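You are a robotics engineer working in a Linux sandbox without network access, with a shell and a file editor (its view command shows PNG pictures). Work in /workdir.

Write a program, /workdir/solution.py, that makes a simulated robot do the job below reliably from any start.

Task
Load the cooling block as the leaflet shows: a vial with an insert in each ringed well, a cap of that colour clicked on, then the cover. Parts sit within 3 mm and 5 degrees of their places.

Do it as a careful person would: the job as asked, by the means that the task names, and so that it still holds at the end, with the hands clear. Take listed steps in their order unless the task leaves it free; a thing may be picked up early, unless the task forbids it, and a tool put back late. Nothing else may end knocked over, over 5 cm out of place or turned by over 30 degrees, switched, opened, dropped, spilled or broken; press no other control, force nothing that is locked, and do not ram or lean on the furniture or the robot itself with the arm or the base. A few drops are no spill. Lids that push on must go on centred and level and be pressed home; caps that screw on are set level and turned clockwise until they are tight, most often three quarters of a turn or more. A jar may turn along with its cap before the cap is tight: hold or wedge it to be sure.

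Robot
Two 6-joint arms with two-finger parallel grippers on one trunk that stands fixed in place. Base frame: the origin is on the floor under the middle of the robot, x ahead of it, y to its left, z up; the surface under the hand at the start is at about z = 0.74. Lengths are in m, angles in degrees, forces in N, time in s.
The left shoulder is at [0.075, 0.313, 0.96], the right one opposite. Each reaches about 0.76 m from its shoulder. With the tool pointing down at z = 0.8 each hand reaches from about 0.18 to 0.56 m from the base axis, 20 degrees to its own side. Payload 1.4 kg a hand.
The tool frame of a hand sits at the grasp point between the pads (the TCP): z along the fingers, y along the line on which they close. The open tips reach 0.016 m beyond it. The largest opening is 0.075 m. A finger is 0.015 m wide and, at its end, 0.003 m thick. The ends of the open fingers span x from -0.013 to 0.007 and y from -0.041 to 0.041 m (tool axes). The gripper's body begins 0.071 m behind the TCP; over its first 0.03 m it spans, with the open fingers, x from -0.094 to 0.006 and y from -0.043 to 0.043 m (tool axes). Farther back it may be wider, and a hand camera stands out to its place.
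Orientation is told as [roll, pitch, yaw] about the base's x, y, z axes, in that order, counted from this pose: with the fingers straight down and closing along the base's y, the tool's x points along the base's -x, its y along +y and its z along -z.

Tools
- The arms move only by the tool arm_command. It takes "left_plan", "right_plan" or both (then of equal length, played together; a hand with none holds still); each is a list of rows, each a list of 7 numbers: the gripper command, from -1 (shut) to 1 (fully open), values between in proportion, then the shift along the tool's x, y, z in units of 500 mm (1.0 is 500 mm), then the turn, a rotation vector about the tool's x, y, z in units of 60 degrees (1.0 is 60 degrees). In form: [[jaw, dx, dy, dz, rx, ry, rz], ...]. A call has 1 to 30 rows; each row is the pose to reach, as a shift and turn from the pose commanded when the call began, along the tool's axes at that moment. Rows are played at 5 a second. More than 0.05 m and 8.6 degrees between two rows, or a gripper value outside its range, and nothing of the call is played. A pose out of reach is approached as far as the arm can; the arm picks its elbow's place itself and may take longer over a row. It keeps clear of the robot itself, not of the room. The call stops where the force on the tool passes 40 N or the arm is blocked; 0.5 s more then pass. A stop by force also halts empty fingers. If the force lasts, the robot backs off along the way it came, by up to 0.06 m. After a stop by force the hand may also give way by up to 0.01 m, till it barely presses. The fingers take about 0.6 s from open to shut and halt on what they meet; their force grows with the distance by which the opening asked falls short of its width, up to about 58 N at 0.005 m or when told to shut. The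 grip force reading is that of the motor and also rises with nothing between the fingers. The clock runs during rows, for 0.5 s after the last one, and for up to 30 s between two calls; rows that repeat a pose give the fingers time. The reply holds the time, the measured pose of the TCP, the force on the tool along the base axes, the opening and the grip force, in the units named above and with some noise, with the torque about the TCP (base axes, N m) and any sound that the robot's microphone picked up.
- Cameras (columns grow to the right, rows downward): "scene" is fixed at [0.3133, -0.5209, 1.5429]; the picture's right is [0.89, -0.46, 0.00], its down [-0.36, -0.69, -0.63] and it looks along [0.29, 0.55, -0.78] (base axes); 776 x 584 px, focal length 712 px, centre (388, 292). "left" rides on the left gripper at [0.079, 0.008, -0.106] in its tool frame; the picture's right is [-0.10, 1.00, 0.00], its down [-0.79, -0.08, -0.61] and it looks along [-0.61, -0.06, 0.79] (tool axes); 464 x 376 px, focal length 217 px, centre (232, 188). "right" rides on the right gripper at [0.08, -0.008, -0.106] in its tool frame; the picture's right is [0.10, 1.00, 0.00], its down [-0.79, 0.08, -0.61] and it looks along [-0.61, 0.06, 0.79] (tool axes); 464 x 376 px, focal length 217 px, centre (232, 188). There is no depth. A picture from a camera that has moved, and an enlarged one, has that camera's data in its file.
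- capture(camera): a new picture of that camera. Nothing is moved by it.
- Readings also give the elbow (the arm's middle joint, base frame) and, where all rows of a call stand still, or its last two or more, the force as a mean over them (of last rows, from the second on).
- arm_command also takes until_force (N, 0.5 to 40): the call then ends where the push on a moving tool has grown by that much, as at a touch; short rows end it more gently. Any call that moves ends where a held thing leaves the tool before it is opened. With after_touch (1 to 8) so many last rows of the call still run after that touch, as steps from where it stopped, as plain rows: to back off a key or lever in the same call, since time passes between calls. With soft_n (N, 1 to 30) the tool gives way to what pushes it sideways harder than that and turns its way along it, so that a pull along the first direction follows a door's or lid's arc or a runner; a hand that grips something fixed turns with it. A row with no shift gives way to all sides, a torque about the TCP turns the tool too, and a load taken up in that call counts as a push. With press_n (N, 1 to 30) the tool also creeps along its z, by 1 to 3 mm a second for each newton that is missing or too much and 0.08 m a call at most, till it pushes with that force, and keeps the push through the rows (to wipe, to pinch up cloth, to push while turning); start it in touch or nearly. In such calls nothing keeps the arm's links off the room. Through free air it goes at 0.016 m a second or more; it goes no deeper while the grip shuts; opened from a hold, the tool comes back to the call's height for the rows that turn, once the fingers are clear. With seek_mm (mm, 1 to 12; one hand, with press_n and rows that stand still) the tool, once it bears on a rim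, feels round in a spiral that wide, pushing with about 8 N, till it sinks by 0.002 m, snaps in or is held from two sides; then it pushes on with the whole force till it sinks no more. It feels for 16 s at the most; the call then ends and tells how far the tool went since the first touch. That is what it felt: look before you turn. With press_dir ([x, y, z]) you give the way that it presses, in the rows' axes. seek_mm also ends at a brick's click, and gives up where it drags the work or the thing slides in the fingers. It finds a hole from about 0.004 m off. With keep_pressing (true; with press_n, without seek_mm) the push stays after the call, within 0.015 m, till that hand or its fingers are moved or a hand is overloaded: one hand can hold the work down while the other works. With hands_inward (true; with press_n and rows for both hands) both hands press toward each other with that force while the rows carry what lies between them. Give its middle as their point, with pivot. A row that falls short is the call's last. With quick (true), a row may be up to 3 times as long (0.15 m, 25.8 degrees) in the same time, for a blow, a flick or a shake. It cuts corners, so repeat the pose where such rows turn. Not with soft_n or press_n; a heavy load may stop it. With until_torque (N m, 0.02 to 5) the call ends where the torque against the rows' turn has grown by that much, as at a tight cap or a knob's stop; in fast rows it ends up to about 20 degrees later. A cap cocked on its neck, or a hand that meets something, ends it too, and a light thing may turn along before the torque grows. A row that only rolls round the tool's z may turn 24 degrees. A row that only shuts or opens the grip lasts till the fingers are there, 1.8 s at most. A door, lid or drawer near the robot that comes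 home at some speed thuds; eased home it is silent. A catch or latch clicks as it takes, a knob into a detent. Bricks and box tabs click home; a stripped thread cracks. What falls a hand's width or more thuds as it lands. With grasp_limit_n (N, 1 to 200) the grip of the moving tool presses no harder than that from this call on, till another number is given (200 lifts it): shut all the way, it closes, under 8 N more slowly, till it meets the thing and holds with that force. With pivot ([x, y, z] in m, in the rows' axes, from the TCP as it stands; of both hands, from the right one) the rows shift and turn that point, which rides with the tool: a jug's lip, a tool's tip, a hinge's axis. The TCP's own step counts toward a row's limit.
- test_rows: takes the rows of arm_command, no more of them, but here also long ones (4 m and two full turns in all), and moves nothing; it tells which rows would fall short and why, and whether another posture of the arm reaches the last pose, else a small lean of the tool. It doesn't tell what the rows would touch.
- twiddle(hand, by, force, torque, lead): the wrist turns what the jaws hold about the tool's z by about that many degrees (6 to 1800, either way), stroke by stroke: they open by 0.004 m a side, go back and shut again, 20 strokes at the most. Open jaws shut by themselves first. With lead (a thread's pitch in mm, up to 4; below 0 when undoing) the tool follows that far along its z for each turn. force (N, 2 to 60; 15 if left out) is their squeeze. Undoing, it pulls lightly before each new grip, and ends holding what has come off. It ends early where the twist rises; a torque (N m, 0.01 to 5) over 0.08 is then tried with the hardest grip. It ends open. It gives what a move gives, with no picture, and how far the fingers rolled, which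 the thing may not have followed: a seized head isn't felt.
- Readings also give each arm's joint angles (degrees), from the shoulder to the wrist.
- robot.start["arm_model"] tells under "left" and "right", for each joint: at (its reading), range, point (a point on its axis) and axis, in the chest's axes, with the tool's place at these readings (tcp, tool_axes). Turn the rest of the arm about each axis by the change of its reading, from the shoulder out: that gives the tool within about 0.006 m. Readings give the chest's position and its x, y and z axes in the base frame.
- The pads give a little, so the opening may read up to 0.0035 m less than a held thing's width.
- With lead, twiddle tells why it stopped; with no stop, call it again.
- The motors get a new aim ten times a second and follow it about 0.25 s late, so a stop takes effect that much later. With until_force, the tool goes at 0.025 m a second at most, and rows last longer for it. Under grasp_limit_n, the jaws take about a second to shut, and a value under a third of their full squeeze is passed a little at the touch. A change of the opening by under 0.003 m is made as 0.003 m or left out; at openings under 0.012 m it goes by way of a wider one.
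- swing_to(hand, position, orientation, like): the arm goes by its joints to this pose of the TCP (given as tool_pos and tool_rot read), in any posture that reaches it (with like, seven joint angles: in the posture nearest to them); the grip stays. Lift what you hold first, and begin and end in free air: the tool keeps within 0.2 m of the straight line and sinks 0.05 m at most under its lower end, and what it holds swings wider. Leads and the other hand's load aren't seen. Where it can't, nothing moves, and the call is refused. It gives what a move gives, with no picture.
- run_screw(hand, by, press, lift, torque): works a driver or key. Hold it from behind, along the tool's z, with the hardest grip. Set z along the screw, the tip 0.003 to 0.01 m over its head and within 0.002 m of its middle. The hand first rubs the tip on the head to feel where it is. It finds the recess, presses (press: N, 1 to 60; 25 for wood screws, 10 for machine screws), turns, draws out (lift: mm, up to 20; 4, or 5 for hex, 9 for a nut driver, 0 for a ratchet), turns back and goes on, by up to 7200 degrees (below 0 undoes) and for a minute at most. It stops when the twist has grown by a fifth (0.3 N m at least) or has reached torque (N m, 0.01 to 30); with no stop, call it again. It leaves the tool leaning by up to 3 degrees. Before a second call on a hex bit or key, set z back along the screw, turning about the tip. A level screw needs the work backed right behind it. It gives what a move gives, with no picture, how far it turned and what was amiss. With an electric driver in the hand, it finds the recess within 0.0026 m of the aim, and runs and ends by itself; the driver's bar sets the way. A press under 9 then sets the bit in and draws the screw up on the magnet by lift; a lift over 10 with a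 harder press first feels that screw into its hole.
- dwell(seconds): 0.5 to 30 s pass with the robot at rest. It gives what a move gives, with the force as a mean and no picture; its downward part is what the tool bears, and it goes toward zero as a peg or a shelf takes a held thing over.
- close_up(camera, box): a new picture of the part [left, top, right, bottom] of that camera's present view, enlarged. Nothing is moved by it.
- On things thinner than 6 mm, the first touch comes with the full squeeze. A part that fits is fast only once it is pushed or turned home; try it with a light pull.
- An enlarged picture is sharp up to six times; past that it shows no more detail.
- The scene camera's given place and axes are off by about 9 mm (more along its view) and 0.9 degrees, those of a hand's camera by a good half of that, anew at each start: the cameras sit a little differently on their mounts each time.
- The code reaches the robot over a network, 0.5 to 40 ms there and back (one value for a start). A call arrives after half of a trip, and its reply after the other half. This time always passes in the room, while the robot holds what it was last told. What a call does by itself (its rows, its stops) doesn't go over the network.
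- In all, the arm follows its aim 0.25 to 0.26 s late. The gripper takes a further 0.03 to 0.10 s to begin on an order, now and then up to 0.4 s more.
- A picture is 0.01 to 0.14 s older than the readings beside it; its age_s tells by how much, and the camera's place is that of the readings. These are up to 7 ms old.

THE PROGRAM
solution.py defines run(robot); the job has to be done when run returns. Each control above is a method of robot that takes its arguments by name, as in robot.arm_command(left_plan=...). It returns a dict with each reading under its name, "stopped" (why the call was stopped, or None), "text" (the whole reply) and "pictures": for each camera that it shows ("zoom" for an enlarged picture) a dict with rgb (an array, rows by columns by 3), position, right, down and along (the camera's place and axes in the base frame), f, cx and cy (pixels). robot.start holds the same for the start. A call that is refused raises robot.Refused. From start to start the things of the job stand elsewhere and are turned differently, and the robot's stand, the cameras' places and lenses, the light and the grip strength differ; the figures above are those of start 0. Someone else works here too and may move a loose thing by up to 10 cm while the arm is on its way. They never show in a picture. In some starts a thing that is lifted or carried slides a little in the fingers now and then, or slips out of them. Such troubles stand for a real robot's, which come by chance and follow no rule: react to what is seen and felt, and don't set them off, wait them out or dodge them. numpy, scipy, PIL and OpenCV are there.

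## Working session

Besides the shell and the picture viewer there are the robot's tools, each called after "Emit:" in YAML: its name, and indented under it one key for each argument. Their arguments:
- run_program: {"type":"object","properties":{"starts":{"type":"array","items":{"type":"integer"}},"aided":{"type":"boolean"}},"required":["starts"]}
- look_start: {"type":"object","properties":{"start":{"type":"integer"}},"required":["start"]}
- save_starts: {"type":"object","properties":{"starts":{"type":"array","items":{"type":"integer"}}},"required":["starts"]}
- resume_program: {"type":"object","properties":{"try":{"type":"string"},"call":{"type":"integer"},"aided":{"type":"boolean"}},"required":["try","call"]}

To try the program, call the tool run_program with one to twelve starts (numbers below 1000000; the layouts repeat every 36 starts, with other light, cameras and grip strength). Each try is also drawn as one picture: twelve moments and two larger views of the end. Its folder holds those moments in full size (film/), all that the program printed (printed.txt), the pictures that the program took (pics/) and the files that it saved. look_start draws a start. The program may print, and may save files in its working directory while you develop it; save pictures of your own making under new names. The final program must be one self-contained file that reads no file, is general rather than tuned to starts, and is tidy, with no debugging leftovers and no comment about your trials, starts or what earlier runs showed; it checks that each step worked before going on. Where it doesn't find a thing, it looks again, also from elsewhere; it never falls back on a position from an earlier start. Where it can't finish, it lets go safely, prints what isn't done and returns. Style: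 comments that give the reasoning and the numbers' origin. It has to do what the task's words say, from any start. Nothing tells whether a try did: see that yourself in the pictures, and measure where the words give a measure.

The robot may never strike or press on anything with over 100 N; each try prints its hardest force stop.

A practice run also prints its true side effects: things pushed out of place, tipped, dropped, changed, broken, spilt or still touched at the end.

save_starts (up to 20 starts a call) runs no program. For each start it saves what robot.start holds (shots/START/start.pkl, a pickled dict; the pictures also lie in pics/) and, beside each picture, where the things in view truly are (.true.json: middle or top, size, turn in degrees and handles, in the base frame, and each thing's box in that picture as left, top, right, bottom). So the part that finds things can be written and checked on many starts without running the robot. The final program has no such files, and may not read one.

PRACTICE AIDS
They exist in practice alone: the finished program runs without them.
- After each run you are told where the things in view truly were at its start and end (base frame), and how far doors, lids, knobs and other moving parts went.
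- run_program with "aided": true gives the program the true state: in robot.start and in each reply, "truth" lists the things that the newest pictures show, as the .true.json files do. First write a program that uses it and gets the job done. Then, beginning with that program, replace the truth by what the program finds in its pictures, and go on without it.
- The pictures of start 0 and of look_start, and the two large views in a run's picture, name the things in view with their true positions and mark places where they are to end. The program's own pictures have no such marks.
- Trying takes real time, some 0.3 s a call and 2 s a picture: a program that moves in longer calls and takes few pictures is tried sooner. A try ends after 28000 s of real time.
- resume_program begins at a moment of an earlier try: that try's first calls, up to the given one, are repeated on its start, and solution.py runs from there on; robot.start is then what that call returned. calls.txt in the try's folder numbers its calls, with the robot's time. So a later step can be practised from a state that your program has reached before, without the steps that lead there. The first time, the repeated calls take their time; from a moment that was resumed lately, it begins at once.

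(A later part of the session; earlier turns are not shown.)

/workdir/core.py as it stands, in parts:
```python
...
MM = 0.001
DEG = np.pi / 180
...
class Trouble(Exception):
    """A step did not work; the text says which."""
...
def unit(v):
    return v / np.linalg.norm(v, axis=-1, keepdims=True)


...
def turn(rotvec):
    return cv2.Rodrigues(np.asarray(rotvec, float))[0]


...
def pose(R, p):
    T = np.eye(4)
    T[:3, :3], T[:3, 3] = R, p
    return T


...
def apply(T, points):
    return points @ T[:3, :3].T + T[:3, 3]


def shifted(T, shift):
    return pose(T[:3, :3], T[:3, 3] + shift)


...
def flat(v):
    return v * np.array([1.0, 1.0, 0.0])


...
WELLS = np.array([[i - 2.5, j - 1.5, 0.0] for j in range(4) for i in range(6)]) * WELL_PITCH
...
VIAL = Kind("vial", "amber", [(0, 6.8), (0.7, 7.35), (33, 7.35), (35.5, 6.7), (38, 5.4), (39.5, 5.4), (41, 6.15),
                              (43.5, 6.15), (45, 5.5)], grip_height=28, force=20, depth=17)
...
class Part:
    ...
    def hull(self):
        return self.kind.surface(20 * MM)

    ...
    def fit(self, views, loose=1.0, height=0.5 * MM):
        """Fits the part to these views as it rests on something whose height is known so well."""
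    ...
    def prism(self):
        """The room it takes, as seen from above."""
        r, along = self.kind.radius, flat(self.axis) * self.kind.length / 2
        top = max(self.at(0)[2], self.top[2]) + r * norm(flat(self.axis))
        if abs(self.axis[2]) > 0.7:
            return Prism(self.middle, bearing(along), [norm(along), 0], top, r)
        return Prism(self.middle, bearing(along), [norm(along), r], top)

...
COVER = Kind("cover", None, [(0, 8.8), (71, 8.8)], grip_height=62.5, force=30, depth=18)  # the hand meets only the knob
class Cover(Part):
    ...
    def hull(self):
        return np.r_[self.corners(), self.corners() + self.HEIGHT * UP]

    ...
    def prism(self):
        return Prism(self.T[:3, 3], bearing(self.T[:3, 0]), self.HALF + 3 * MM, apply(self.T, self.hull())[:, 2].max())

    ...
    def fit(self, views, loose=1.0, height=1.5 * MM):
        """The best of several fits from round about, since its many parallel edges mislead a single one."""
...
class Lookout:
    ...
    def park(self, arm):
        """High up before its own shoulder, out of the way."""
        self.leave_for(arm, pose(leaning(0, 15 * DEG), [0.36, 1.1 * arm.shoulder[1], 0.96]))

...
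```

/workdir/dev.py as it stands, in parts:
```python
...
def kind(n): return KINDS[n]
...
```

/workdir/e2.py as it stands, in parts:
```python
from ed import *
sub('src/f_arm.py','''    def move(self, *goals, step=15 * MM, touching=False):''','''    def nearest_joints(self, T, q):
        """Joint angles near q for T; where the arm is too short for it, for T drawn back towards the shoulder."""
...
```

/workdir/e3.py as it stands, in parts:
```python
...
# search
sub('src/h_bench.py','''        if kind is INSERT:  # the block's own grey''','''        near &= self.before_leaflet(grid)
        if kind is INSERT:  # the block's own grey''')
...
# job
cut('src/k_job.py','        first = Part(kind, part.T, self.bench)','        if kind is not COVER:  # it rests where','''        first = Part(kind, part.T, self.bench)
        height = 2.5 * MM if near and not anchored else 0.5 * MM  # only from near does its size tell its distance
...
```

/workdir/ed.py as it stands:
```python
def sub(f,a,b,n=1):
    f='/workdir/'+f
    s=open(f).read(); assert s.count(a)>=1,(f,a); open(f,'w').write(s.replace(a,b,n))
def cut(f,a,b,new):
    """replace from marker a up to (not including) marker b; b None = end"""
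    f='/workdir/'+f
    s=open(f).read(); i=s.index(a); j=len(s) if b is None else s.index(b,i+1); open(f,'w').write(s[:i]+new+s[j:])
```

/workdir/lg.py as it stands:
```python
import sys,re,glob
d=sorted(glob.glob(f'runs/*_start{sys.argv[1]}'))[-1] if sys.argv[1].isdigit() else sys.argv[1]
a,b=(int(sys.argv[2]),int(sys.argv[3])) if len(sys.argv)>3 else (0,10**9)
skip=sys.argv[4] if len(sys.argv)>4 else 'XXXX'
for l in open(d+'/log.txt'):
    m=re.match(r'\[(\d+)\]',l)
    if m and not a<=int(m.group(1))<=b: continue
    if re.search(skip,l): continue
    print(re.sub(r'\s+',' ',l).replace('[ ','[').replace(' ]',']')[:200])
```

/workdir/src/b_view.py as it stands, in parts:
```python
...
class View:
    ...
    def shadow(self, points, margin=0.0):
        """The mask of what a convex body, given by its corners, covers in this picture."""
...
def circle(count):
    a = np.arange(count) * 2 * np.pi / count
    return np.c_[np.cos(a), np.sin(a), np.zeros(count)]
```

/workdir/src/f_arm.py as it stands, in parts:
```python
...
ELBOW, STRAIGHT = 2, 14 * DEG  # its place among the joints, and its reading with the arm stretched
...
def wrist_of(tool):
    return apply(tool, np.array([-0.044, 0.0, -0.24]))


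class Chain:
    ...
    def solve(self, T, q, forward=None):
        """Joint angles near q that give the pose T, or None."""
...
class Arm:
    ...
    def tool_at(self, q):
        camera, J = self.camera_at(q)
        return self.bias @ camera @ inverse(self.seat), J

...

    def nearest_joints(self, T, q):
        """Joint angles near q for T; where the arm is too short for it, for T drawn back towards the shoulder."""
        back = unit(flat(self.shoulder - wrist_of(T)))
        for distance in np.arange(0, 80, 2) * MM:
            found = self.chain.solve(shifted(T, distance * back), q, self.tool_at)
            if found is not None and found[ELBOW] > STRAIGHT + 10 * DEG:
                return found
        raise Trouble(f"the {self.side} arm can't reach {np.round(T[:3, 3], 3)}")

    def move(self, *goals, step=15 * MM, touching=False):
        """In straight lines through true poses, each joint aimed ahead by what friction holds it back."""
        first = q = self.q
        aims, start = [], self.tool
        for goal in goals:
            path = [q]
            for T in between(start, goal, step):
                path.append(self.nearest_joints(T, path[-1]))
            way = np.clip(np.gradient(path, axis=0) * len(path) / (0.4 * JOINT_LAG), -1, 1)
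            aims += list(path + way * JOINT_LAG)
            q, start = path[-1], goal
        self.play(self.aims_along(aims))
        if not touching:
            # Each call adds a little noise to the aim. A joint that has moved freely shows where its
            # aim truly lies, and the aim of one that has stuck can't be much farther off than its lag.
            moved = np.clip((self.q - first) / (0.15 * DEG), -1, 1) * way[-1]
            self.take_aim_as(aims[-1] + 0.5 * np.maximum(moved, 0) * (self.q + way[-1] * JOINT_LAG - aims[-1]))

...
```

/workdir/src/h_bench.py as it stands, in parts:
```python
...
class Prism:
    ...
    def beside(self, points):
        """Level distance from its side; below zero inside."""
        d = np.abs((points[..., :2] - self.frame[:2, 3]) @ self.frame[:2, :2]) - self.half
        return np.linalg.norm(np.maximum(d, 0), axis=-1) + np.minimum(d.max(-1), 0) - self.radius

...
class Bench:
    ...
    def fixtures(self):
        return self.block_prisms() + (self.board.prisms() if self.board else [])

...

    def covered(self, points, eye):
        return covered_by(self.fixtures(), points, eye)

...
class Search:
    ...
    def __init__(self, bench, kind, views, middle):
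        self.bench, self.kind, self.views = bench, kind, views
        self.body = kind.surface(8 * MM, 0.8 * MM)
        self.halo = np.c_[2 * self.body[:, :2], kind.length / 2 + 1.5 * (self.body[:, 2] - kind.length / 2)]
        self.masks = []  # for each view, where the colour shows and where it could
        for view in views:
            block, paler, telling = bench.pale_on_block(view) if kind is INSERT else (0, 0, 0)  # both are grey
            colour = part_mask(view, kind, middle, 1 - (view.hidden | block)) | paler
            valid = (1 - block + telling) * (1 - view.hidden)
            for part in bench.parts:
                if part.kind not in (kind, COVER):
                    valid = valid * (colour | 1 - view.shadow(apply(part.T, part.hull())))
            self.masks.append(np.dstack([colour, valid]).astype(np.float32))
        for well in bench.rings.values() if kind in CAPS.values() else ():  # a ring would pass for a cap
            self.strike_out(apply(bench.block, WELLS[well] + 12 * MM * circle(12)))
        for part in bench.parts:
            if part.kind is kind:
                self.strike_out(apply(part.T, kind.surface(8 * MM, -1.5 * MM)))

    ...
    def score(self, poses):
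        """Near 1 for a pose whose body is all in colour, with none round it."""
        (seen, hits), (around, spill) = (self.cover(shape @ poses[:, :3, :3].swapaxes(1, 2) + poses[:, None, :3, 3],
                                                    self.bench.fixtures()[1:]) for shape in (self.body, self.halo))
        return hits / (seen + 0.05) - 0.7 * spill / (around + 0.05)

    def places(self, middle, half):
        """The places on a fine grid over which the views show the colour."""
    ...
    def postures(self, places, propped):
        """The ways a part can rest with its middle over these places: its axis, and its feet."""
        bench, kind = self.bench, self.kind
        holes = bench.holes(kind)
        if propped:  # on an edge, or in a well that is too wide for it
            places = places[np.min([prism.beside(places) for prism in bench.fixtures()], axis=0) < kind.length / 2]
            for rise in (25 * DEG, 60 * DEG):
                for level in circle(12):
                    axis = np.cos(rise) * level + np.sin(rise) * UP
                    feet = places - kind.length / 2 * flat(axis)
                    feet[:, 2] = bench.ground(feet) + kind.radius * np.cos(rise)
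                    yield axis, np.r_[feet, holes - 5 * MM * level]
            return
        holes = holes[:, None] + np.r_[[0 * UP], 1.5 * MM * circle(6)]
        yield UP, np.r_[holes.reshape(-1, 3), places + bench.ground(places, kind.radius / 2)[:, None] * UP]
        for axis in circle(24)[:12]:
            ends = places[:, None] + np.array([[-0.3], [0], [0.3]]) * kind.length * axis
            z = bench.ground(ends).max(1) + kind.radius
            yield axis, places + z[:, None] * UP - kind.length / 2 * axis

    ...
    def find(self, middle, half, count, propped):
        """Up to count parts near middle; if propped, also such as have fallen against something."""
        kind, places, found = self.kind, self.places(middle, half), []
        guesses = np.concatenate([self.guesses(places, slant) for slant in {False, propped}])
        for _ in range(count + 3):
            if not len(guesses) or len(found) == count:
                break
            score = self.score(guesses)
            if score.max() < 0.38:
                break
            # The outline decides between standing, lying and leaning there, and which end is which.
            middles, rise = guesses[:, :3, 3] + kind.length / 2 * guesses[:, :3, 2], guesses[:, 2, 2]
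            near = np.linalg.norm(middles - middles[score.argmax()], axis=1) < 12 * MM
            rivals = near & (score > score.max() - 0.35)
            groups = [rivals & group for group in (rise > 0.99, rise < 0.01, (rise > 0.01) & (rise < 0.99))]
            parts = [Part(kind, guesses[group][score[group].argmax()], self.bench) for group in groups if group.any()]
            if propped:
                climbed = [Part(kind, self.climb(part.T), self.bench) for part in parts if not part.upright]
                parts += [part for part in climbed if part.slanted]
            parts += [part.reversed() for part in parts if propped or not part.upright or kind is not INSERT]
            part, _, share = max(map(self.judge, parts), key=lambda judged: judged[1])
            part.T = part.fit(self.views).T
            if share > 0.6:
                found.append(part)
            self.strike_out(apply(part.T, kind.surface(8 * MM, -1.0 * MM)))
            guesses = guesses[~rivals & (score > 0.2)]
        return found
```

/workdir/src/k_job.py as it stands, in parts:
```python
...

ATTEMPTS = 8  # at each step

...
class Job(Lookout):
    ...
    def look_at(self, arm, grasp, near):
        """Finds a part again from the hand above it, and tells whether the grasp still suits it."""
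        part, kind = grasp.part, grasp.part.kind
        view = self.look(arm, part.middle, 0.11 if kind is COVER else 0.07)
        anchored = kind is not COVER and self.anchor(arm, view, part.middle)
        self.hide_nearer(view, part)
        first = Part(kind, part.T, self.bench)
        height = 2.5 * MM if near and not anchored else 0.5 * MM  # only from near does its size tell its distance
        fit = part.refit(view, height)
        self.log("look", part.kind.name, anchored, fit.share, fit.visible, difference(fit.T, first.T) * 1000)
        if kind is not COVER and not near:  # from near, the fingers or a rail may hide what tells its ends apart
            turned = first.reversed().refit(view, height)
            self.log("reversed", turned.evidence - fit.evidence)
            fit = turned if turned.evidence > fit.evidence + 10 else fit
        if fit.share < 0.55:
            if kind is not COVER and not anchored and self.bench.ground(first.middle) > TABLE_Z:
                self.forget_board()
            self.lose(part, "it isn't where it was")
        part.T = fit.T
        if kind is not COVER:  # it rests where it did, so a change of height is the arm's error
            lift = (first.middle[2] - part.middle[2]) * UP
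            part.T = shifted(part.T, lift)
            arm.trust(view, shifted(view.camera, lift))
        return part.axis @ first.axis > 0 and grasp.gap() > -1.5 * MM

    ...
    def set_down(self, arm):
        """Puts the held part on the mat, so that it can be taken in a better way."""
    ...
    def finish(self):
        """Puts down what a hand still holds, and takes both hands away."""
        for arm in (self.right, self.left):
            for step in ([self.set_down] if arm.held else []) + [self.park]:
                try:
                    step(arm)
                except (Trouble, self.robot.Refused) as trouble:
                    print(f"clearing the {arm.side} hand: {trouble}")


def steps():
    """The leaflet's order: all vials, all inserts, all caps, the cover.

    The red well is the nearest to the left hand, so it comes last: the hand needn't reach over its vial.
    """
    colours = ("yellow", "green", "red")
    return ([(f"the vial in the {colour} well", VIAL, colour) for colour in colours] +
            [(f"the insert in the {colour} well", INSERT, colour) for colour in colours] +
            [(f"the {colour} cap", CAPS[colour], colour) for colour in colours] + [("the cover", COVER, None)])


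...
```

View /workdir/v/m.png

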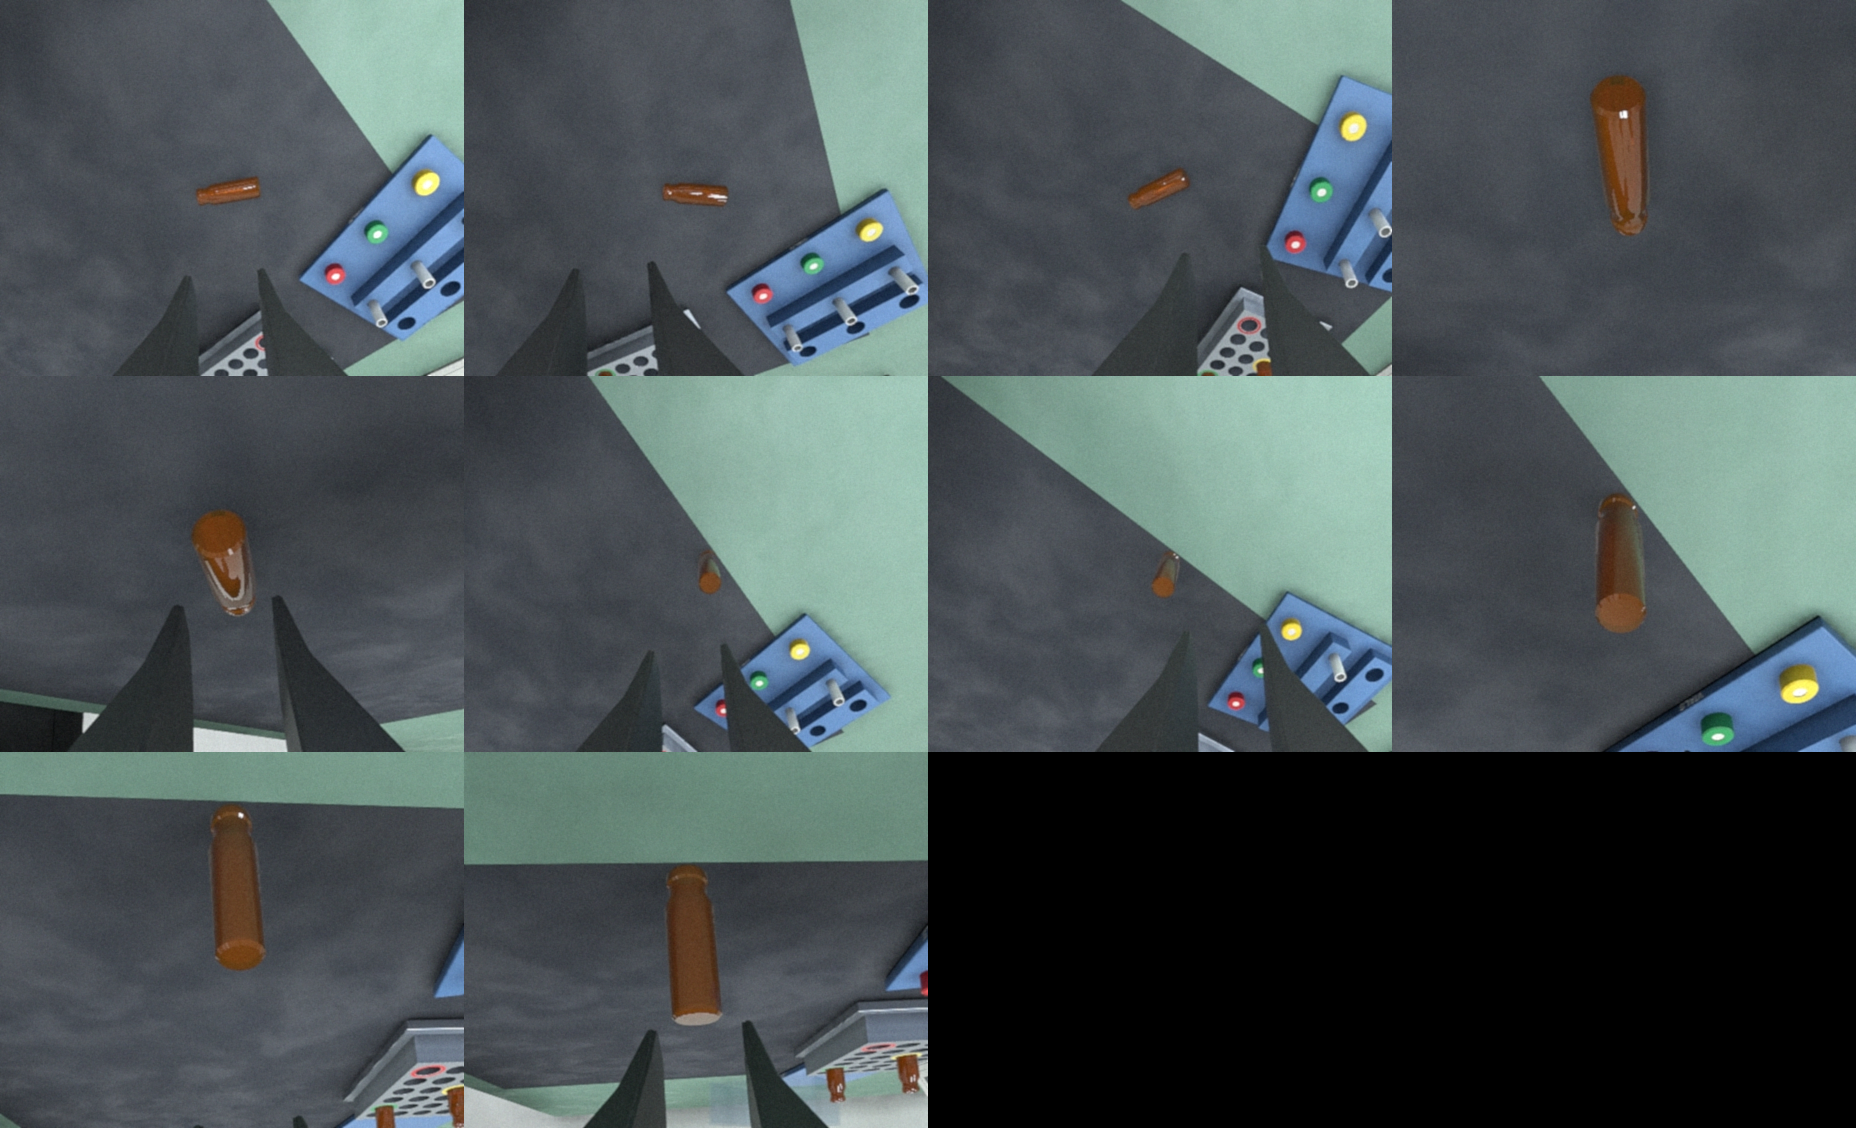

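```bash
cd /workdir && python t43.py runs/035_start300 2 172 190 vial 0.34 0.06; cat src/g_parts.py
```

```text
   vial [0.342 0.062 0.747] [0.5   0.866 0.   ] -> [0.342 0.062 0.747] [0.5   0.866 0.   ] 88 0.59 [0.677]
   vial [0.342 0.062 0.747] [-0.5   -0.866 -0.   ] -> [0.342 0.062 0.747] [-0.5   -0.866 -0.   ] 57 0.56 [0.685]
   vial [ 0.454 -0.003  0.767] [-0.25   0.433  0.866] -> [ 0.451 -0.003  0.769] [-0.242  0.374  0.895] 3 0.6 [0.419]
   vial [0.451 0.    0.776] [-0.376  0.586  0.718] -> [ 0.451 -0.004  0.774] [-0.278  0.652  0.706] -5 0.55 [0.632]
   vial [ 0.454 -0.003  0.767] [ 0.25  -0.433 -0.866] -> [ 0.451 -0.002  0.768] [ 0.293 -0.37  -0.882] -2 0.57 [0.466]
   vial [0.451 0.    0.776] [ 0.376 -0.586 -0.718] -> [ 0.451 -0.001  0.779] [ 0.401 -0.609 -0.684] 16 0.73 [0.682]
3.554299831390381 [(array([ 0.449, -0.002,  0.778]), array([ 0.349, -0.63 , -0.694]))]

# ---------------------------------------------------------------- the small parts

def has_colour(rgb, colour, strictness=1.0):
    """Where a picture has a part's colour; less strictly, also where shade or sheen dulls it."""
    if colour == "black":
        return rgb.max(-1) < 50 / strictness
    if colour == "grey":
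        high, low = rgb.max(-1).astype(float), rgb.min(-1).astype(float)
        return (high - low < (0.24 - 0.1 * strictness) * high) & (high > 110 * strictness)
    if colour == "amber":  # glass mirrors the blue board towards its edges, which turns it a pale rose
        return coloured(rgb, "amber", 0.18) | (coloured(rgb, "rose", 0.1) & ~coloured(rgb, "rose", 0.45))
    return coloured(rgb, colour, strictness * {"red": 0.35, "yellow": 0.2, "green": 0.34}[colour])


def part_mask(view, kind, near, valid):
    """The patches in a picture's valid area that have a kind's colour and aren't far too large for it."""
    scale = view.pixels_per_metre(near)
    rgb = display(view.light)
    mask = has_colour(rgb, kind.colour) * valid
    if kind.colour == "grey":  # mat and table are nearly grey too, but an insert is paler or greyer than its ground
        brush = np.ones((int(16 * MM * scale) | 1,) * 2, np.uint8)
        paler = cv2.morphologyEx(rgb.min(2), cv2.MORPH_TOPHAT, brush)
        greyer = cv2.morphologyEx(rgb.min(2) / (rgb.max(2) + 1), cv2.MORPH_TOPHAT, brush)
        mask &= (paler > 20) | (greyer > 0.09)
    mask = cv2.morphologyEx(mask, cv2.MORPH_CLOSE, np.ones((3, 3)))
    _, labels, stats, _ = cv2.connectedComponentsWithStats(mask)
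    area = stats[:, cv2.CC_STAT_AREA] / scale ** 2 / (2 * kind.radius * max(kind.length, 2 * kind.radius))
    return mask * ((area > 0.04) & (area < 5))[labels]


def axis_frame(axis, foot):
    return pose(turn(turn_between(UP, axis) if axis[2] > -0.999 else [np.pi, 0, 0]), foot)


class Kind:
    """A kind of part: a solid of revolution, given by its radius at each height. Sizes are given in mm.

    grip_height is where on its axis the pads take it, force how hard, depth how far the hand
    takes its foot past the rim of its place, eye_radius that of the septum or bore in its top.
    """

    def __init__(self, name, colour, profile, grip_height=0.0, force=0.0, depth=0.0, eye_radius=0.0):
        self.name, self.colour, self.force = name, colour, force
        self.heights, self.radii = np.array(profile).T * MM
        self.length, self.radius = self.heights[-1], self.radii.max()
        self.grip_height, self.depth, self.eye_radius = grip_height * MM, depth * MM, eye_radius * MM
        self.topples_at = np.arctan2(self.radii[0], self.length / 2)

    def radius_at(self, h):
        return np.interp(h, self.heights, self.radii, left=0, right=0)

    def surface(self, spacing, inset=0.0):
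        """Rings of points on its side, in its own frame."""
        h = np.linspace(inset, self.length - inset, int(self.length / spacing) + 2)
        return ((self.radius_at(h) - inset)[:, None, None] * circle(8) + h[:, None, None] * UP).reshape(-1, 3)


# Each is taken high enough for the fingertips to stay above what it goes into. A well is 18 mm
# deep; a cap needs about 15 N to snap on, so its grip must hold more than that by friction.
VIAL = Kind("vial", "amber", [(0, 6.8), (0.7, 7.35), (33, 7.35), (35.5, 6.7), (38, 5.4), (39.5, 5.4), (41, 6.15),
                              (43.5, 6.15), (45, 5.5)], grip_height=28, force=20, depth=17)
INSERT = Kind("insert", "grey", [(0, 2.4), (4, 3.95), (41, 3.95)], grip_height=36, force=20, depth=28, eye_radius=2.9)
CAPS = {colour: Kind(colour + " cap", colour, [(0, 7.8), (8, 7.8), (9, 7.0)], grip_height=6, force=40, depth=7.5,
                     eye_radius=3.1) for colour in CAP_COLOURS}
STOCK = {VIAL: 3, INSERT: 3, **{cap: 1 for cap in CAPS.values()}}


class Part:
    """One part; its frame has the origin in the middle of its foot and z along its axis."""

    def __init__(self, kind, T, bench):
        self.kind, self.T, self.bench = kind, T, bench

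    @property
    def axis(self):
        return self.T[:3, 2]

    @property
    def upright(self):
        return self.axis[2] > np.cos(20 * DEG)

    @property
    def slanted(self):
        """Whether it neither stands nor lies flat, and so must be propped on something."""
        return np.sin(10 * DEG) < abs(self.axis[2]) < np.cos(8 * DEG)

    def at(self, height):
        return self.T[:3, 3] + height * self.axis

    @property
    def middle(self):
        return self.at(self.kind.length / 2)

    @property
    def top(self):
        return self.at(self.kind.length)

    def hull(self):
        return self.kind.surface(20 * MM)

    def rim_heights(self):
        """The heights of the lowest and the highest point of its foot."""
        hull = self.hull()
        z = apply(self.T, hull[hull[:, 2] < MM])[:, 2]
        return z.min(), z.max()

    def squared(self, foot):
        """The nearest pose in which it stands fit for its place, with its foot here."""
        return pose(turn(turn_between(self.axis, UP)) @ self.T[:3, :3], foot)

    def looks(self, light):
        rgb = display(light)
        return 0.3 * has_colour(rgb, self.kind.colour) + 0.7 * has_colour(rgb, self.kind.colour, 0.45)

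    def outline(self, T, view):
        kind = self.kind
        eye = apply(inverse(T), view.eye)
        # the two lines where the rays graze its side
        h = np.arange(0.6 * MM, kind.length - 0.3 * MM, 0.8 * MM)
        r = kind.radius_at(h)
        slope = (kind.radius_at(h + 0.1 * MM) - r) / (0.1 * MM)
        cosine = (r + slope * (eye[2] - h)) / max(norm(eye[:2]), 1e-6)
        grazed = np.abs(cosine) < 1
        h, r, slope = (np.tile(v[grazed], 2)[:, None] for v in (h, r, slope))
        angle = bearing(eye) + np.outer([-1, 1], np.arccos(cosine[grazed])).ravel()
        spokes = np.c_[np.cos(angle), np.sin(angle), 0 * angle]
        rows = [np.c_[r * spokes + h * UP, UP + slope * spokes, spokes - slope * UP]]
        # the arcs of its rims where one face is seen and the next is not
        spokes = circle(int(kind.radius / (0.14 * MM)))
        corners = np.c_[np.r_[0, kind.radii, 0], np.r_[0, kind.heights, kind.length]]
        faces = unit(np.diff(corners, axis=0))[:, ::-1] * [1, -1]
        for (radius, height), below, above in zip(corners[1:], faces, faces[1:]):
            rim = radius * spokes + height * UP
            below, above = (n[0] * spokes + n[1] * UP for n in (below, above))
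            turns = ((eye - rim) * below).sum(1) * ((eye - rim) * above).sum(1) < 0
            rows.append(np.c_[rim, np.cross(UP, spokes), unit(below + above)][turns])
        rows = np.concatenate(rows)
        # of these, only what doesn't lie before or behind the part itself
        beside = rows[:, :3] + 0.1 * MM * rows[:, 6:]
        rays = beside[:, None] + np.linspace(-1, 1, 61)[:, None] * kind.length * unit(eye - beside)[:, None]
        rows = rows[~(np.linalg.norm(rays[..., :2], axis=2) < kind.radius_at(rays[..., 2])).any(1)]
        # the near edge of the hole in its top; on the far side the hole's wall has the part's own colour
        if kind.eye_radius and unit(eye - kind.length * UP)[2] > 0.25:
            near = spokes[spokes @ eye > 0]
            rows = np.r_[rows, np.c_[kind.eye_radius * near + kind.length * UP, np.cross(UP, near), -near]]
        # and only what isn't behind the block or a rail; what it rests on doesn't hide it
        points = apply(T, rows[:, :3])
        points[:, 2] = np.maximum(points[:, 2], points[:, 2].min(initial=np.inf) + 1.5 * MM)
        rows = rows[~self.bench.covered(points, view.eye)]
        return apply(T, rows[:, :3]), rows[:, 3:6] @ T[:3, :3].T, rows[:, 6:] @ T[:3, :3].T

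    def fit(self, views, loose=1.0, height=0.5 * MM):
        """Fits the part to these views as it rests on something whose height is known so well."""
        shifts = np.array([2 * MM * loose, 2 * MM * loose, height])
        if self.slanted:
            freedom = motions(np.eye(3), shifts, [(2 if len(views) == 1 else 6) * DEG] * 3)
        elif abs(self.axis[2]) > 0.7:
            freedom = motions(np.eye(3), shifts, [0.7 * DEG, 0.7 * DEG, 0])
        else:  # it can slope only where its ends lie on different things
            slope = 6 * DEG * (np.ptp(self.bench.ground(np.array([self.at(0), self.top]))) > 0)
            freedom = motions(turn(UP * bearing(self.axis)), shifts, [0, slope, 7 * DEG])
        return fit_outline(self, self.T, views, freedom, self.middle, 4.5 * MM * loose)

    def refit(self, view, height):
        """Fits the part to one view; with more freedom if it doesn't show quite where it was."""
        moved = copy.copy(self)
        for loose in (0.7, 2.5, 0.7):
            fit = moved.fit([view], loose, height * max(loose, 1))
            moved.T = fit.T
            if fit.share > 0.75 and loose < 1:
                break
        return fit

    def fit_held(self, views, tool):
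        """Fits the part as the pads hold it; with more freedom if it seems to have slid along them."""
        best = Fit(self.T, [0], [999])
        for slide in (1, 3, 1):
            shifts, turns = np.array([1.5 * slide, 0.6, 1.5 * slide]) * MM, np.array([1, 2 * slide ** 1.5, 1]) * DEG
            fit = fit_outline(self, best.T, views, motions(tool[:3, :3], shifts, turns), self.at(self.kind.grip_height),
                              4 * MM * slide)
            if fit.evidence > best.evidence + 4:
                best = fit
            if slide == 1 and best.share > 0.85:
                break
        return best

    def reversed(self):
        return Part(self.kind, axis_frame(-self.axis, self.top), self.bench)

    def prism(self):
        """The room it takes, as seen from above."""
        r, along = self.kind.radius, flat(self.axis) * self.kind.length / 2
        top = max(self.at(0)[2], self.top[2]) + r * norm(flat(self.axis))
        if abs(self.axis[2]) > 0.7:
            return Prism(self.middle, bearing(along), [norm(along), 0], top, r)
        return Prism(self.middle, bearing(along), [norm(along), r], top)
```

```bash
cd /workdir && grep -n "step 6\|step 7" runs/035_start299/log.txt; python lg.py runs/035_start299 440 2000 "error|held|^\[[0-9]*\] vial|board" | sed -n 1,200p | grep -A45 "step 6" | cut -c1-170; cat src/d_outline.py | sed -n 1,40p
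```

```text
249:[555] #### step 6 the yellow cap 591
[555] #### step 6 the yellow cap 591 
[555] FAKE ('drop', 0.75) 
[555] == pick yellow cap az -23.1 lean 32.0 0.0256 [3.5 0. 13.] gap 5.5 cost 1.5 
[559] look yellow cap True 0.952 [104] [0.2 -0.26 0.08 12.93 9.01 0.] 
[559] reversed -29 
[561] look yellow cap True 0.981 [104] [-1.74 0.07 1.06 6.19 -1.27 0.] 
[563] at grasp [-0.61 0.18 -0.31 3.12 0.63 1.39] 
[564] grip 14.7 
[566] way in: az -37.6 lean 32.3 
[579] placed [0. 0.31] [105 104] [2.92 -2.2 1.31 2.75 9.15 0.] 
[590] survey [0.48 -0.04 0.74] False [('red cap', 1, [0.443, 0.049, 0.752]), ('yellow cap', 0, [0.483, 0.031, 0.755]), ('green cap', 1, [0.441, 0.094, 0.752])] 
[590] TROUBLE the yellow cap there is no way to take it 
[600] placed [0. 0.2] [105 104] [2.78 -2.04 1.38 -1.25 1.11 0.] 
[609] survey [0.48 0.03 0.74] True [('red cap', 1, [0.443, 0.048, 0.752]), ('yellow cap', -0.13, [0.481, 0.03, 0.756]), ('green cap', 1, [0.441, 0.093, 0.752])] 
[609] == pick yellow cap az -93.4 lean 35.0 0.0256 [1. 0. 13.] gap 1.3 cost 5.8 
[612] look yellow cap True 0.909 [44] [-0.21 0.44 2.26 -525.48 31.14 92.93] 
[612] reversed -18 
[614] look yellow cap True 0.969 [32] [-0.07 -0.1 0.48 -30.44 -0.54 1.2] 
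[615] at grasp [0.08 0.05 0.42 2.18 -1.99 -2.89] 
[616] grip 18.5 
[616] TROUBLE the yellow cap the jaws didn't close on it 
[623] placed [0. 0.32] [105 104] [2.97 -1.99 1.35 2.26 9.74 0.] 
[632] survey [0.48 0.03 0.74] True [('red cap', 1, [0.443, 0.048, 0.752]), ('green cap', 1, [0.441, 0.093, 0.752])] 
[641] survey [0.48 0.09 0.74] True [('red cap', 1, [0.441, 0.048, 0.752]), ('green cap', 1, [0.439, 0.093, 0.752])] 
[650] survey [0.41 0.02 0.74] True [('red cap', 1, [0.444, 0.05, 0.753]), ('green cap', 1, [0.442, 0.095, 0.753])] 
[659] survey [0.41 0.17 0.74] True [('red cap', 1, [0.438, 0.05, 0.753]), ('green cap', 1, [0.437, 0.095, 0.753])] 
[670] survey [0.51 -0.09 0.74] False [('red cap', 1, [0.438, 0.05, 0.753]), ('green cap', 1, [0.437, 0.095, 0.753])] 
[679] survey [0.52 0.19 0.74] True [('red cap', 1, [0.439, 0.048, 0.752]), ('green cap', 1, [0.438, 0.093, 0.752])] 
[685] survey [0.28 0.03 0.74] False [('red cap', 1, [0.439, 0.048, 0.752]), ('green cap', 1, [0.438, 0.093, 0.752])] 
[695] survey [0.3 -0.19 0.74] False [('red cap', 1, [0.439, 0.048, 0.752]), ('green cap', 1, [0.438, 0.093, 0.752])] 
[698] survey [0.28 0.25 0.74] False [('red cap', 1, [0.439, 0.048, 0.752]), ('green cap', 1, [0.438, 0.093, 0.752])] 
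[698] TROUBLE the yellow cap no yellow cap was found 
[708] placed [0. 0.22] [105 104] [2.12 -1.07 1.46 2.26 6.01 0.] 
[717] survey [0.48 0.03 0.74] True [('red cap', 1, [0.442, 0.048, 0.752]), ('yellow cap', -1, [0.484, 0.031, 0.753]), ('green cap', 1, [0.44, 0.093, 0.752])] 
[717] == pick yellow cap az -82.5 lean 45.0 0.0256 [1. 0. 13.] gap 2.5 cost 6.3 
[720] look yellow cap True 1.0 [26] [-0.15 0.44 -0.14 -1.78 0.16 -0.] 
[720] reversed -3 
[722] look yellow cap True 0 [0] [0. 0. 0. 0. 0. 0.] 
[722] TROUBLE the yellow cap it isn't where it was 
[729] placed [0. 0.22] [105 104] [2.65 -2.29 1.06 4.58 10.12 0.] 
[738] survey [0.48 0.03 0.74] True [('red cap', 1, [0.442, 0.048, 0.752]), ('yellow cap', -1, [0.484, 0.031, 0.753]), ('green cap', 1, [0.441, 0.093, 0.752])] 
[738] == pick yellow cap az -82.5 lean 45.0 0.0256 [1. 0. 13.] gap 2.5 cost 8.3 
[741] look yellow cap True 1.0 [27] [-0.07 0.47 -0.16 -1.72 -0.02 -0.] 
[741] reversed 0 
[743] look yellow cap True 0 [0] [0. 0. 0. 0. 0. 0.] 
[743] TROUBLE the yellow cap it isn't where it was 

# ---------------------------------------------------------------- fitting outlines

def motions(axes, shifts, turns):
    """Columns of likely motions: shifts along and turns about the given axes; zero means none."""
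    M = np.zeros((6, 6))
    M[:3, :3], M[3:, 3:] = axes * shifts, axes * turns
    return M[:, np.abs(M).sum(0) > 0]


class Fit:
    """A fitted pose, with the number of outline points in each view that lie on an edge, and that could."""

    def __init__(self, T, agree, visible):
        self.T, self.agree, self.visible = T, np.array(agree), np.array(visible)
        self.shares = self.agree / np.maximum(self.visible, 12)
        self.share = self.agree.sum() / max(self.visible.sum(), 12)
        self.evidence = (2 * self.agree - self.visible).sum()


def trace(shape, T, view, slack):
    """How strongly an edge of this shape's look shows at each distance across its outline."""
    points, tangents, outward = shape.outline(T, view)
    keep = view.shows(view.project(points), 3)
    if keep.sum() < 3:
        return None
    points = points[keep]
    uv, normals = view.normals(points, tangents[keep], outward[keep])
    reach = max(slack * view.pixels_per_metre(points.mean(0)), 2.0)
    steps, colour, slope = view.slopes(uv, normals, reach)
    level = ndimage.uniform_filter1d(ndimage.maximum_filter1d(colour.mean(2), 17, axis=1), 13, axis=1)
    if shape.looks is None:  # a clear thing has no colour, and its faint edges show only over some length
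        contrast = np.linalg.norm(ndimage.uniform_filter1d(slope, 3, axis=0), axis=2)
        merit = contrast / (contrast + 0.02 * level + 0.001)
        merit = np.maximum(merit - 0.7 * ndimage.uniform_filter1d(merit, 25, axis=1), 0)
    else:
        contrast, like = np.linalg.norm(slope, axis=2), shape.looks(colour)
        inside, outside = np.maximum(np.roll(like, 5, axis=1), np.roll(like, 9, axis=1)), np.roll(like, -5, axis=1)
        merit = inside * (1 - 0.6 * outside) * contrast / (contrast + 0.06 * level + 0.002)
    return dict(view=view, points=points, uv=uv, normals=normals, steps=steps, reach=reach,
```

```bash
cd /workdir && cp -r src src_ctx8 && cat > e10.py <<'EOF'
from ed import *
f='src/f_arm.py'
cut(f,'    def nearest_joints(self, T, q):','    def move(self','''    def nearest_joints(self, T, q):
        """Joint angles near q for T, or for the nearest pose that the arm can take.

        Where the arm is too short, T is drawn back towards the shoulder; where the wrist is at a limit, it is tipped.
        """
        back = unit(flat(self.shoulder - wrist_of(T)))
        low, high = (self.chain.limits + np.array([2, -2]) * DEG).T
        for _ in range(45):
            found = self.chain.solve(T, q, self.tool_at)
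            if found is None or found[ELBOW] < STRAIGHT + 10 * DEG:
                T = shifted(T, 2 * MM * back)
                continue
            excess = found - np.clip(found, low, high)
            if np.abs(excess).max() < 0.3 * DEG:
                return found
            T = pose(turn(-0.6 * self.tool_at(found)[1][3:] @ excess) @ T[:3, :3], T[:3, 3])
        raise Trouble(f"the {self.side} arm can't reach {np.round(T[:3, 3], 3)}")

''')
f='src/h_bench.py'
sub(f,'''    def covered(self, points, eye):''','''    def could_prop(self, points, reach):
        """Whether something stands within this reach of these places, that a part could lean on."""
        prisms = self.fixtures() + [part.prism() for part in self.parts]
        return np.min([prism.beside(points) for prism in prisms], axis=0) < reach

    def covered(self, points, eye):''')
sub(f,'''            places = places[np.min([prism.beside(places) for prism in bench.fixtures()], axis=0) < kind.length / 2]
''','''            places = places[bench.could_prop(places, kind.length / 2)]
''')
sub(f,'''            if propped:
                climbed''','''            if propped and self.bench.could_prop(parts[0].middle, kind.length / 2 + 5 * MM):
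                climbed''')
sub(f,'''                    valid = valid * (colour | 1 - view.shadow(apply(part.T, part.hull())))
''','''                    valid = valid * (colour | 1 - view.shadow(apply(part.T, part.hull())))
            for well in bench.rings.values() if kind is VIAL else ():  # the warm rings would pass for amber
                ring = apply(bench.block, WELLS[well] + 12 * MM * circle(12))
                valid = valid * (1 - view.shadow(ring, 5 * MM * (view.by_block is None)))
''')
sub(f,'''            if share > 0.6:
                found.append(part)''','''            if share > (0.5 if score.max() > 0.6 and not part.slanted else 0.6):  # a sure colour needs less outline
                found.append(part)''')
f='src/k_job.py'
sub(f,'ATTEMPTS = 8 ','ATTEMPTS = 12 ')
sub(f,'''        if kind is not COVER and not near:  # from near''','''        if near and fit.visible.sum() < 10:  # it lies behind something from here, so the look from higher up must do
            return True
        if kind is not COVER and not near:  # from near''')
cut(f,'''        for arm in (self.right, self.left):
            for step in''','''

def steps():''','''        for arm in (self.right, self.left):
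            for _ in range(4):
                try:
                    if arm.held:
                        self.set_down(arm)
                    self.park(arm)
                    break
                except (Trouble, self.robot.Refused) as trouble:
                    print(f"clearing the {arm.side} hand: {trouble}")
''')
EOF
python e10.py && ./build.sh && sed -n '/def finish/,/^def steps/p' src/k_job.py; cat src/b_view.py | sed -n '/def shadow/,/def /p'; python t43.py runs/035_start300 2 172 190 vial 0.34 0.06
```

```text
    def finish(self):
        """Puts down what a hand still holds, and takes both hands away."""
        for arm in (self.right, self.left):
            for _ in range(4):
                try:
                    if arm.held:
                        self.set_down(arm)
                    self.park(arm)
                    break
                except (Trouble, self.robot.Refused) as trouble:
                    print(f"clearing the {arm.side} hand: {trouble}")


def steps():
    def shadow(self, points, margin=0.0):
        """The mask of what a convex body, given by its corners, covers in this picture."""
        mask = np.zeros_like(self.hidden)
        ahead = points[(points - self.eye) @ self.camera[:3, 2] > 0.01]
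        if len(ahead) > 2:
            hull = cv2.convexHull(np.clip(self.project(ahead), -5000, 5000).astype(np.int32))
            cv2.fillConvexPoly(mask, hull, 1)
            width = round(2 * margin * self.pixels_per_metre(ahead.mean(0)))
            cv2.polylines(mask, [hull], True, 1, max(width, 1))
        return mask

    def hide(self, points, margin=0.0):
   vial [0.342 0.062 0.747] [0.5   0.866 0.   ] -> [0.342 0.062 0.747] [0.5   0.866 0.   ] 88 0.59 [0.677]
   vial [0.342 0.062 0.747] [-0.5   -0.866 -0.   ] -> [0.342 0.062 0.747] [-0.5   -0.866 -0.   ] 57 0.56 [0.685]
1.4745237827301025 [(array([0.343, 0.061, 0.745]), array([0.508, 0.861, 0.   ]))]
```

```bash
cd /workdir && python - <<'EOF'
from ed import *
sub('src/k_job.py','''                    if arm.held:
                        self.set_down(arm)
                    self.park(arm)''','''                    if arm.held:
                        (self.let_go if arm.snapped else self.set_down)(arm)
                    self.park(arm)''')
EOF
./build.sh; cat solution_dev.py; cat solution_fake.py; ls runs/035_start294/*.pkl runs/035_start300/*.pkl runs/035_start299/*.pkl; grep -n "^ *15[4-8]" runs/035_start294/calls.txt | cut -c1-150
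```

```text
import sys; sys.path.insert(0,'/workdir')
from dev import run
import sys; sys.path.insert(0,'/workdir')
import dev,numpy as np
def plans(seed):
    g=np.random.default_rng(seed); out=[]
    for k in range(12):
        steps=[g.integers(0,3),g.integers(3,6),g.integers(6,9),9]
        out.append({int(s):('drop',round(float(g.uniform(0,1)**.7),2)) for s in steps})
    return out
def run(robot): dev.fake_run(robot,plans(2))
runs/035_start294/calls.pkl
runs/035_start294/ck_0_57.pkl
runs/035_start294/ck_1_130.pkl
runs/035_start294/ck_2_156.pkl
runs/035_start294/fits.pkl
runs/035_start299/calls.pkl
runs/035_start299/ck_0_61.pkl
runs/035_start299/ck_1_152.pkl
runs/035_start299/ck_2_181.pkl
runs/035_start299/ck_3_388.pkl
runs/035_start299/ck_4_414.pkl
runs/035_start299/ck_5_452.pkl
runs/035_start299/ck_6_555.pkl
runs/035_start299/fits.pkl
runs/035_start300/calls.pkl
runs/035_start300/ck_0_58.pkl
runs/035_start300/ck_1_92.pkl
runs/035_start300/ck_2_159.pkl
runs/035_start300/fits.pkl
154:154 199.2 s arm_command
155:155 199.3 s close_up
156:156 199.3 s close_up
157:157 206.2 s arm_command
158:158 210.3 s arm_command
```

```bash
cd /workdir && cat > solution.py <<'EOF'
import sys; sys.path.insert(0,'/workdir')
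import dev
def run(robot): dev.run(robot,ck='/workdir/runs/035_start294/ck_2_156.pkl',steps=[2])
EOF
```

```text
(no output)
```

Emit:
resume_program:
  try: "runs/035_start294"
  call: 156
  aided: true

```text
start 294: the program ran to its end; ended at 317 s after 72 calls; force stops 0; side effects: none; picture: runs/036_start294/film.png
truly, at the start (base frame, m): amber vial middle [0.594, 0.292, 0.77], turned -48.0 degrees; vial insert middle [0.529, 0.278, 0.768], turned -95.0 degrees; amber vial middle [0.569, 0.23, 0.77], turned -95.0 degrees; vial insert middle [0.526, 0.234, 0.768], turned -95.0 degrees; amber vial middle [0.566, 0.185, 0.77], turned -95.0 degrees; vial insert middle [0.522, 0.189, 0.768], turned -95.0 degrees; clear block cover middle [0.523, -0.183, 0.783], turned -111.0 degrees; red snap cap middle [0.482, 0.192, 0.752], turned -95.0 degrees; yellow snap cap middle [0.496, 0.298, 0.752], turned 145.0 degrees; green snap cap middle [0.486, 0.237, 0.752], turned -95.0 degrees; vial board middle [0.534, 0.233, 0.752], turned -95.0 degrees; cover board middle [0.505, -0.165, 0.744], turned -66.0 degrees; vial cooling block middle [0.54, 0.04, 0.753], turned -90.0 degrees
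truly, at the end (base frame, m): amber vial middle [0.51, 0.09, 0.77], turned -24.0 degrees; vial insert middle [0.529, 0.278, 0.768], turned -95.0 degrees; amber vial middle [0.55, 0.05, 0.77], turned -109.0 degrees; vial insert middle [0.525, 0.234, 0.768], turned -95.0 degrees; amber vial middle [0.51, 0.01, 0.77], turned -110.0 degrees; vial insert middle [0.522, 0.189, 0.768], turned -95.0 degrees; clear block cover middle [0.523, -0.183, 0.783], turned -111.0 degrees; red snap cap middle [0.482, 0.192, 0.752], turned -95.0 degrees; yellow snap cap middle [0.496, 0.298, 0.752], turned 145.0 degrees; green snap cap middle [0.486, 0.237, 0.752], turned -95.0 degrees; vial board middle [0.533, 0.233, 0.752], turned -95.0 degrees; cover board middle [0.505, -0.165, 0.744], turned -66.0 degrees; yellow duster middle [0.658, 0.446, 0.757], its own corners [[0.551, 0.516, 0.741], [0.555, 0.413, 0.741], [0.747, 0.437, 0.741], [0.698, 0.555, 0.741]], 33% lying open; vial cooling block middle [0.54, 0.04, 0.753], turned -90.0 degrees
done 223 55
```

```bash
cd /workdir && cat > solution.py <<'EOF'
import sys; sys.path.insert(0,'/workdir')
import dev
def run(robot): dev.run(robot,ck='/workdir/runs/035_start300/ck_2_159.pkl',steps=[2])
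EOF
python lg.py runs/036_start294 0 2000 "error|held|^\[[0-9]*\] vial|board|reversed" | cut -c1-150
```

```text
[156] #### step 2 the vial in the red well 0 
[156] == pick vial az -98.0 lean 40.0 0.0247 [1. 0. 13.] gap 3.6 cost 6.2 
[160] look vial False 0.724 [152] [1.34 0.77 -0.81 0. -0. 5.45] 
[162] look vial False 0.96 [100] [-0.76 0.85 0.23 -0. 0. -1.4] 
[167] at grasp [-1.39 0.7 -1.99 0.92 2.33 1.48] 
[168] grip 14.0 
[169] set down [345.72 162.1 771.58] az 57.4 lean -43.2 [-0.06 -0.1 0.99] 
[176] down [2.94 -0.43 2.06 -3.87 -4.23 -0.26] 
[190] survey [0.34 0.15 0.74] False [('vial', 1, [0.348, 0.156, 0.76]), ('insert', 1, [0.528, 0.184, 0.769]), ('insert', 1, [0.538, 0.274, 0.769]), ('
[190] == pick vial az -26.6 lean 28.0 0.0247 [1. 0. 13.] gap 62.4 cost 0.0429 
[193] look vial False 0.933 [163] [-0.09 -0.63 0.6 6.09 15. 0.] 
[195] look vial False 0.931 [174] [-0.34 0.23 0.1 2.06 7.61 0.] 
[197] at grasp [0.39 -0.74 -0.09 -1.36 2. 2.96] 
[198] grip 13.7 
[204] way in: az -20.4 lean 29.3 
[218] in 
[219] down [-0.34 0.9 -18.01] 
[223] placed [0.89 0.68] [102 134] [-0.33 -0.01 0.18 -0.95 -6.2 0.] 
[223] empty shows 58.5 
```

Emit:
resume_program:
  try: "runs/035_start300"
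  call: 159
  aided: true

```text
start 300: the program ran to its end; ended at 330 s after 73 calls; force stops 0; side effects: none; picture: runs/037_start300/film.png
truly, at the start (base frame, m): amber vial middle [0.517, 0.178, 0.77], turned -79.0 degrees; vial insert middle [0.474, 0.169, 0.768], turned -79.0 degrees; amber vial middle [0.526, 0.134, 0.77], turned -79.0 degrees; vial insert middle [0.483, 0.125, 0.768], turned -79.0 degrees; amber vial middle [0.535, 0.089, 0.77], turned -79.0 degrees; vial insert middle [0.492, 0.081, 0.768], turned -79.0 degrees; clear block cover middle [0.462, -0.309, 0.782], turned -142.0 degrees; red snap cap middle [0.452, 0.073, 0.752], turned -79.0 degrees; yellow snap cap middle [0.435, 0.162, 0.752], turned -79.0 degrees; green snap cap middle [0.444, 0.117, 0.752], turned -79.0 degrees; vial board middle [0.491, 0.127, 0.752], turned -79.0 degrees; vial cooling block middle [0.49, -0.06, 0.753], turned -90.0 degrees; cover board middle [0.519, -0.264, 0.744], turned -96.0 degrees; yellow duster middle [0.608, 0.346, 0.757], its own corners [[0.501, 0.416, 0.741], [0.505, 0.313, 0.741], [0.697, 0.337, 0.741], [0.648, 0.455, 0.741]], 33% lying open; vial set leaflet middle [0.726, -0.057, 0.873], turned -93.0 degrees
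truly, at the end (base frame, m): amber vial middle [0.46, -0.09, 0.77], turned -104.0 degrees; vial insert middle [0.474, 0.169, 0.768], turned -79.0 degrees; amber vial middle [0.46, -0.01, 0.77], turned -128.0 degrees; vial insert middle [0.483, 0.125, 0.768], turned -79.0 degrees; amber vial middle [0.5, -0.05, 0.77], turned -89.0 degrees; vial insert middle [0.492, 0.081, 0.768], turned -79.0 degrees; clear block cover middle [0.462, -0.309, 0.782], turned -142.0 degrees; red snap cap middle [0.452, 0.074, 0.752], turned -79.0 degrees; yellow snap cap middle [0.435, 0.162, 0.752], turned -79.0 degrees; green snap cap middle [0.444, 0.118, 0.752], turned -79.0 degrees; cover board middle [0.519, -0.264, 0.744], turned -96.0 degrees; yellow duster middle [0.608, 0.346, 0.757], its own corners [[0.501, 0.416, 0.741], [0.505, 0.313, 0.741], [0.697, 0.337, 0.741], [0.648, 0.455, 0.741]], 33% lying open; vial board middle [0.491, 0.127, 0.752], turned -79.0 degrees; vial cooling block middle [0.49, -0.06, 0.753], turned -90.0 degrees
done 227 67
```

```bash
cd /workdir && sed -i 's/plans(2))/plans(3))/' solution_fake.py && cp solution_fake.py solution.py && rm -f v/fake_*
```

```text
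(no output)
```

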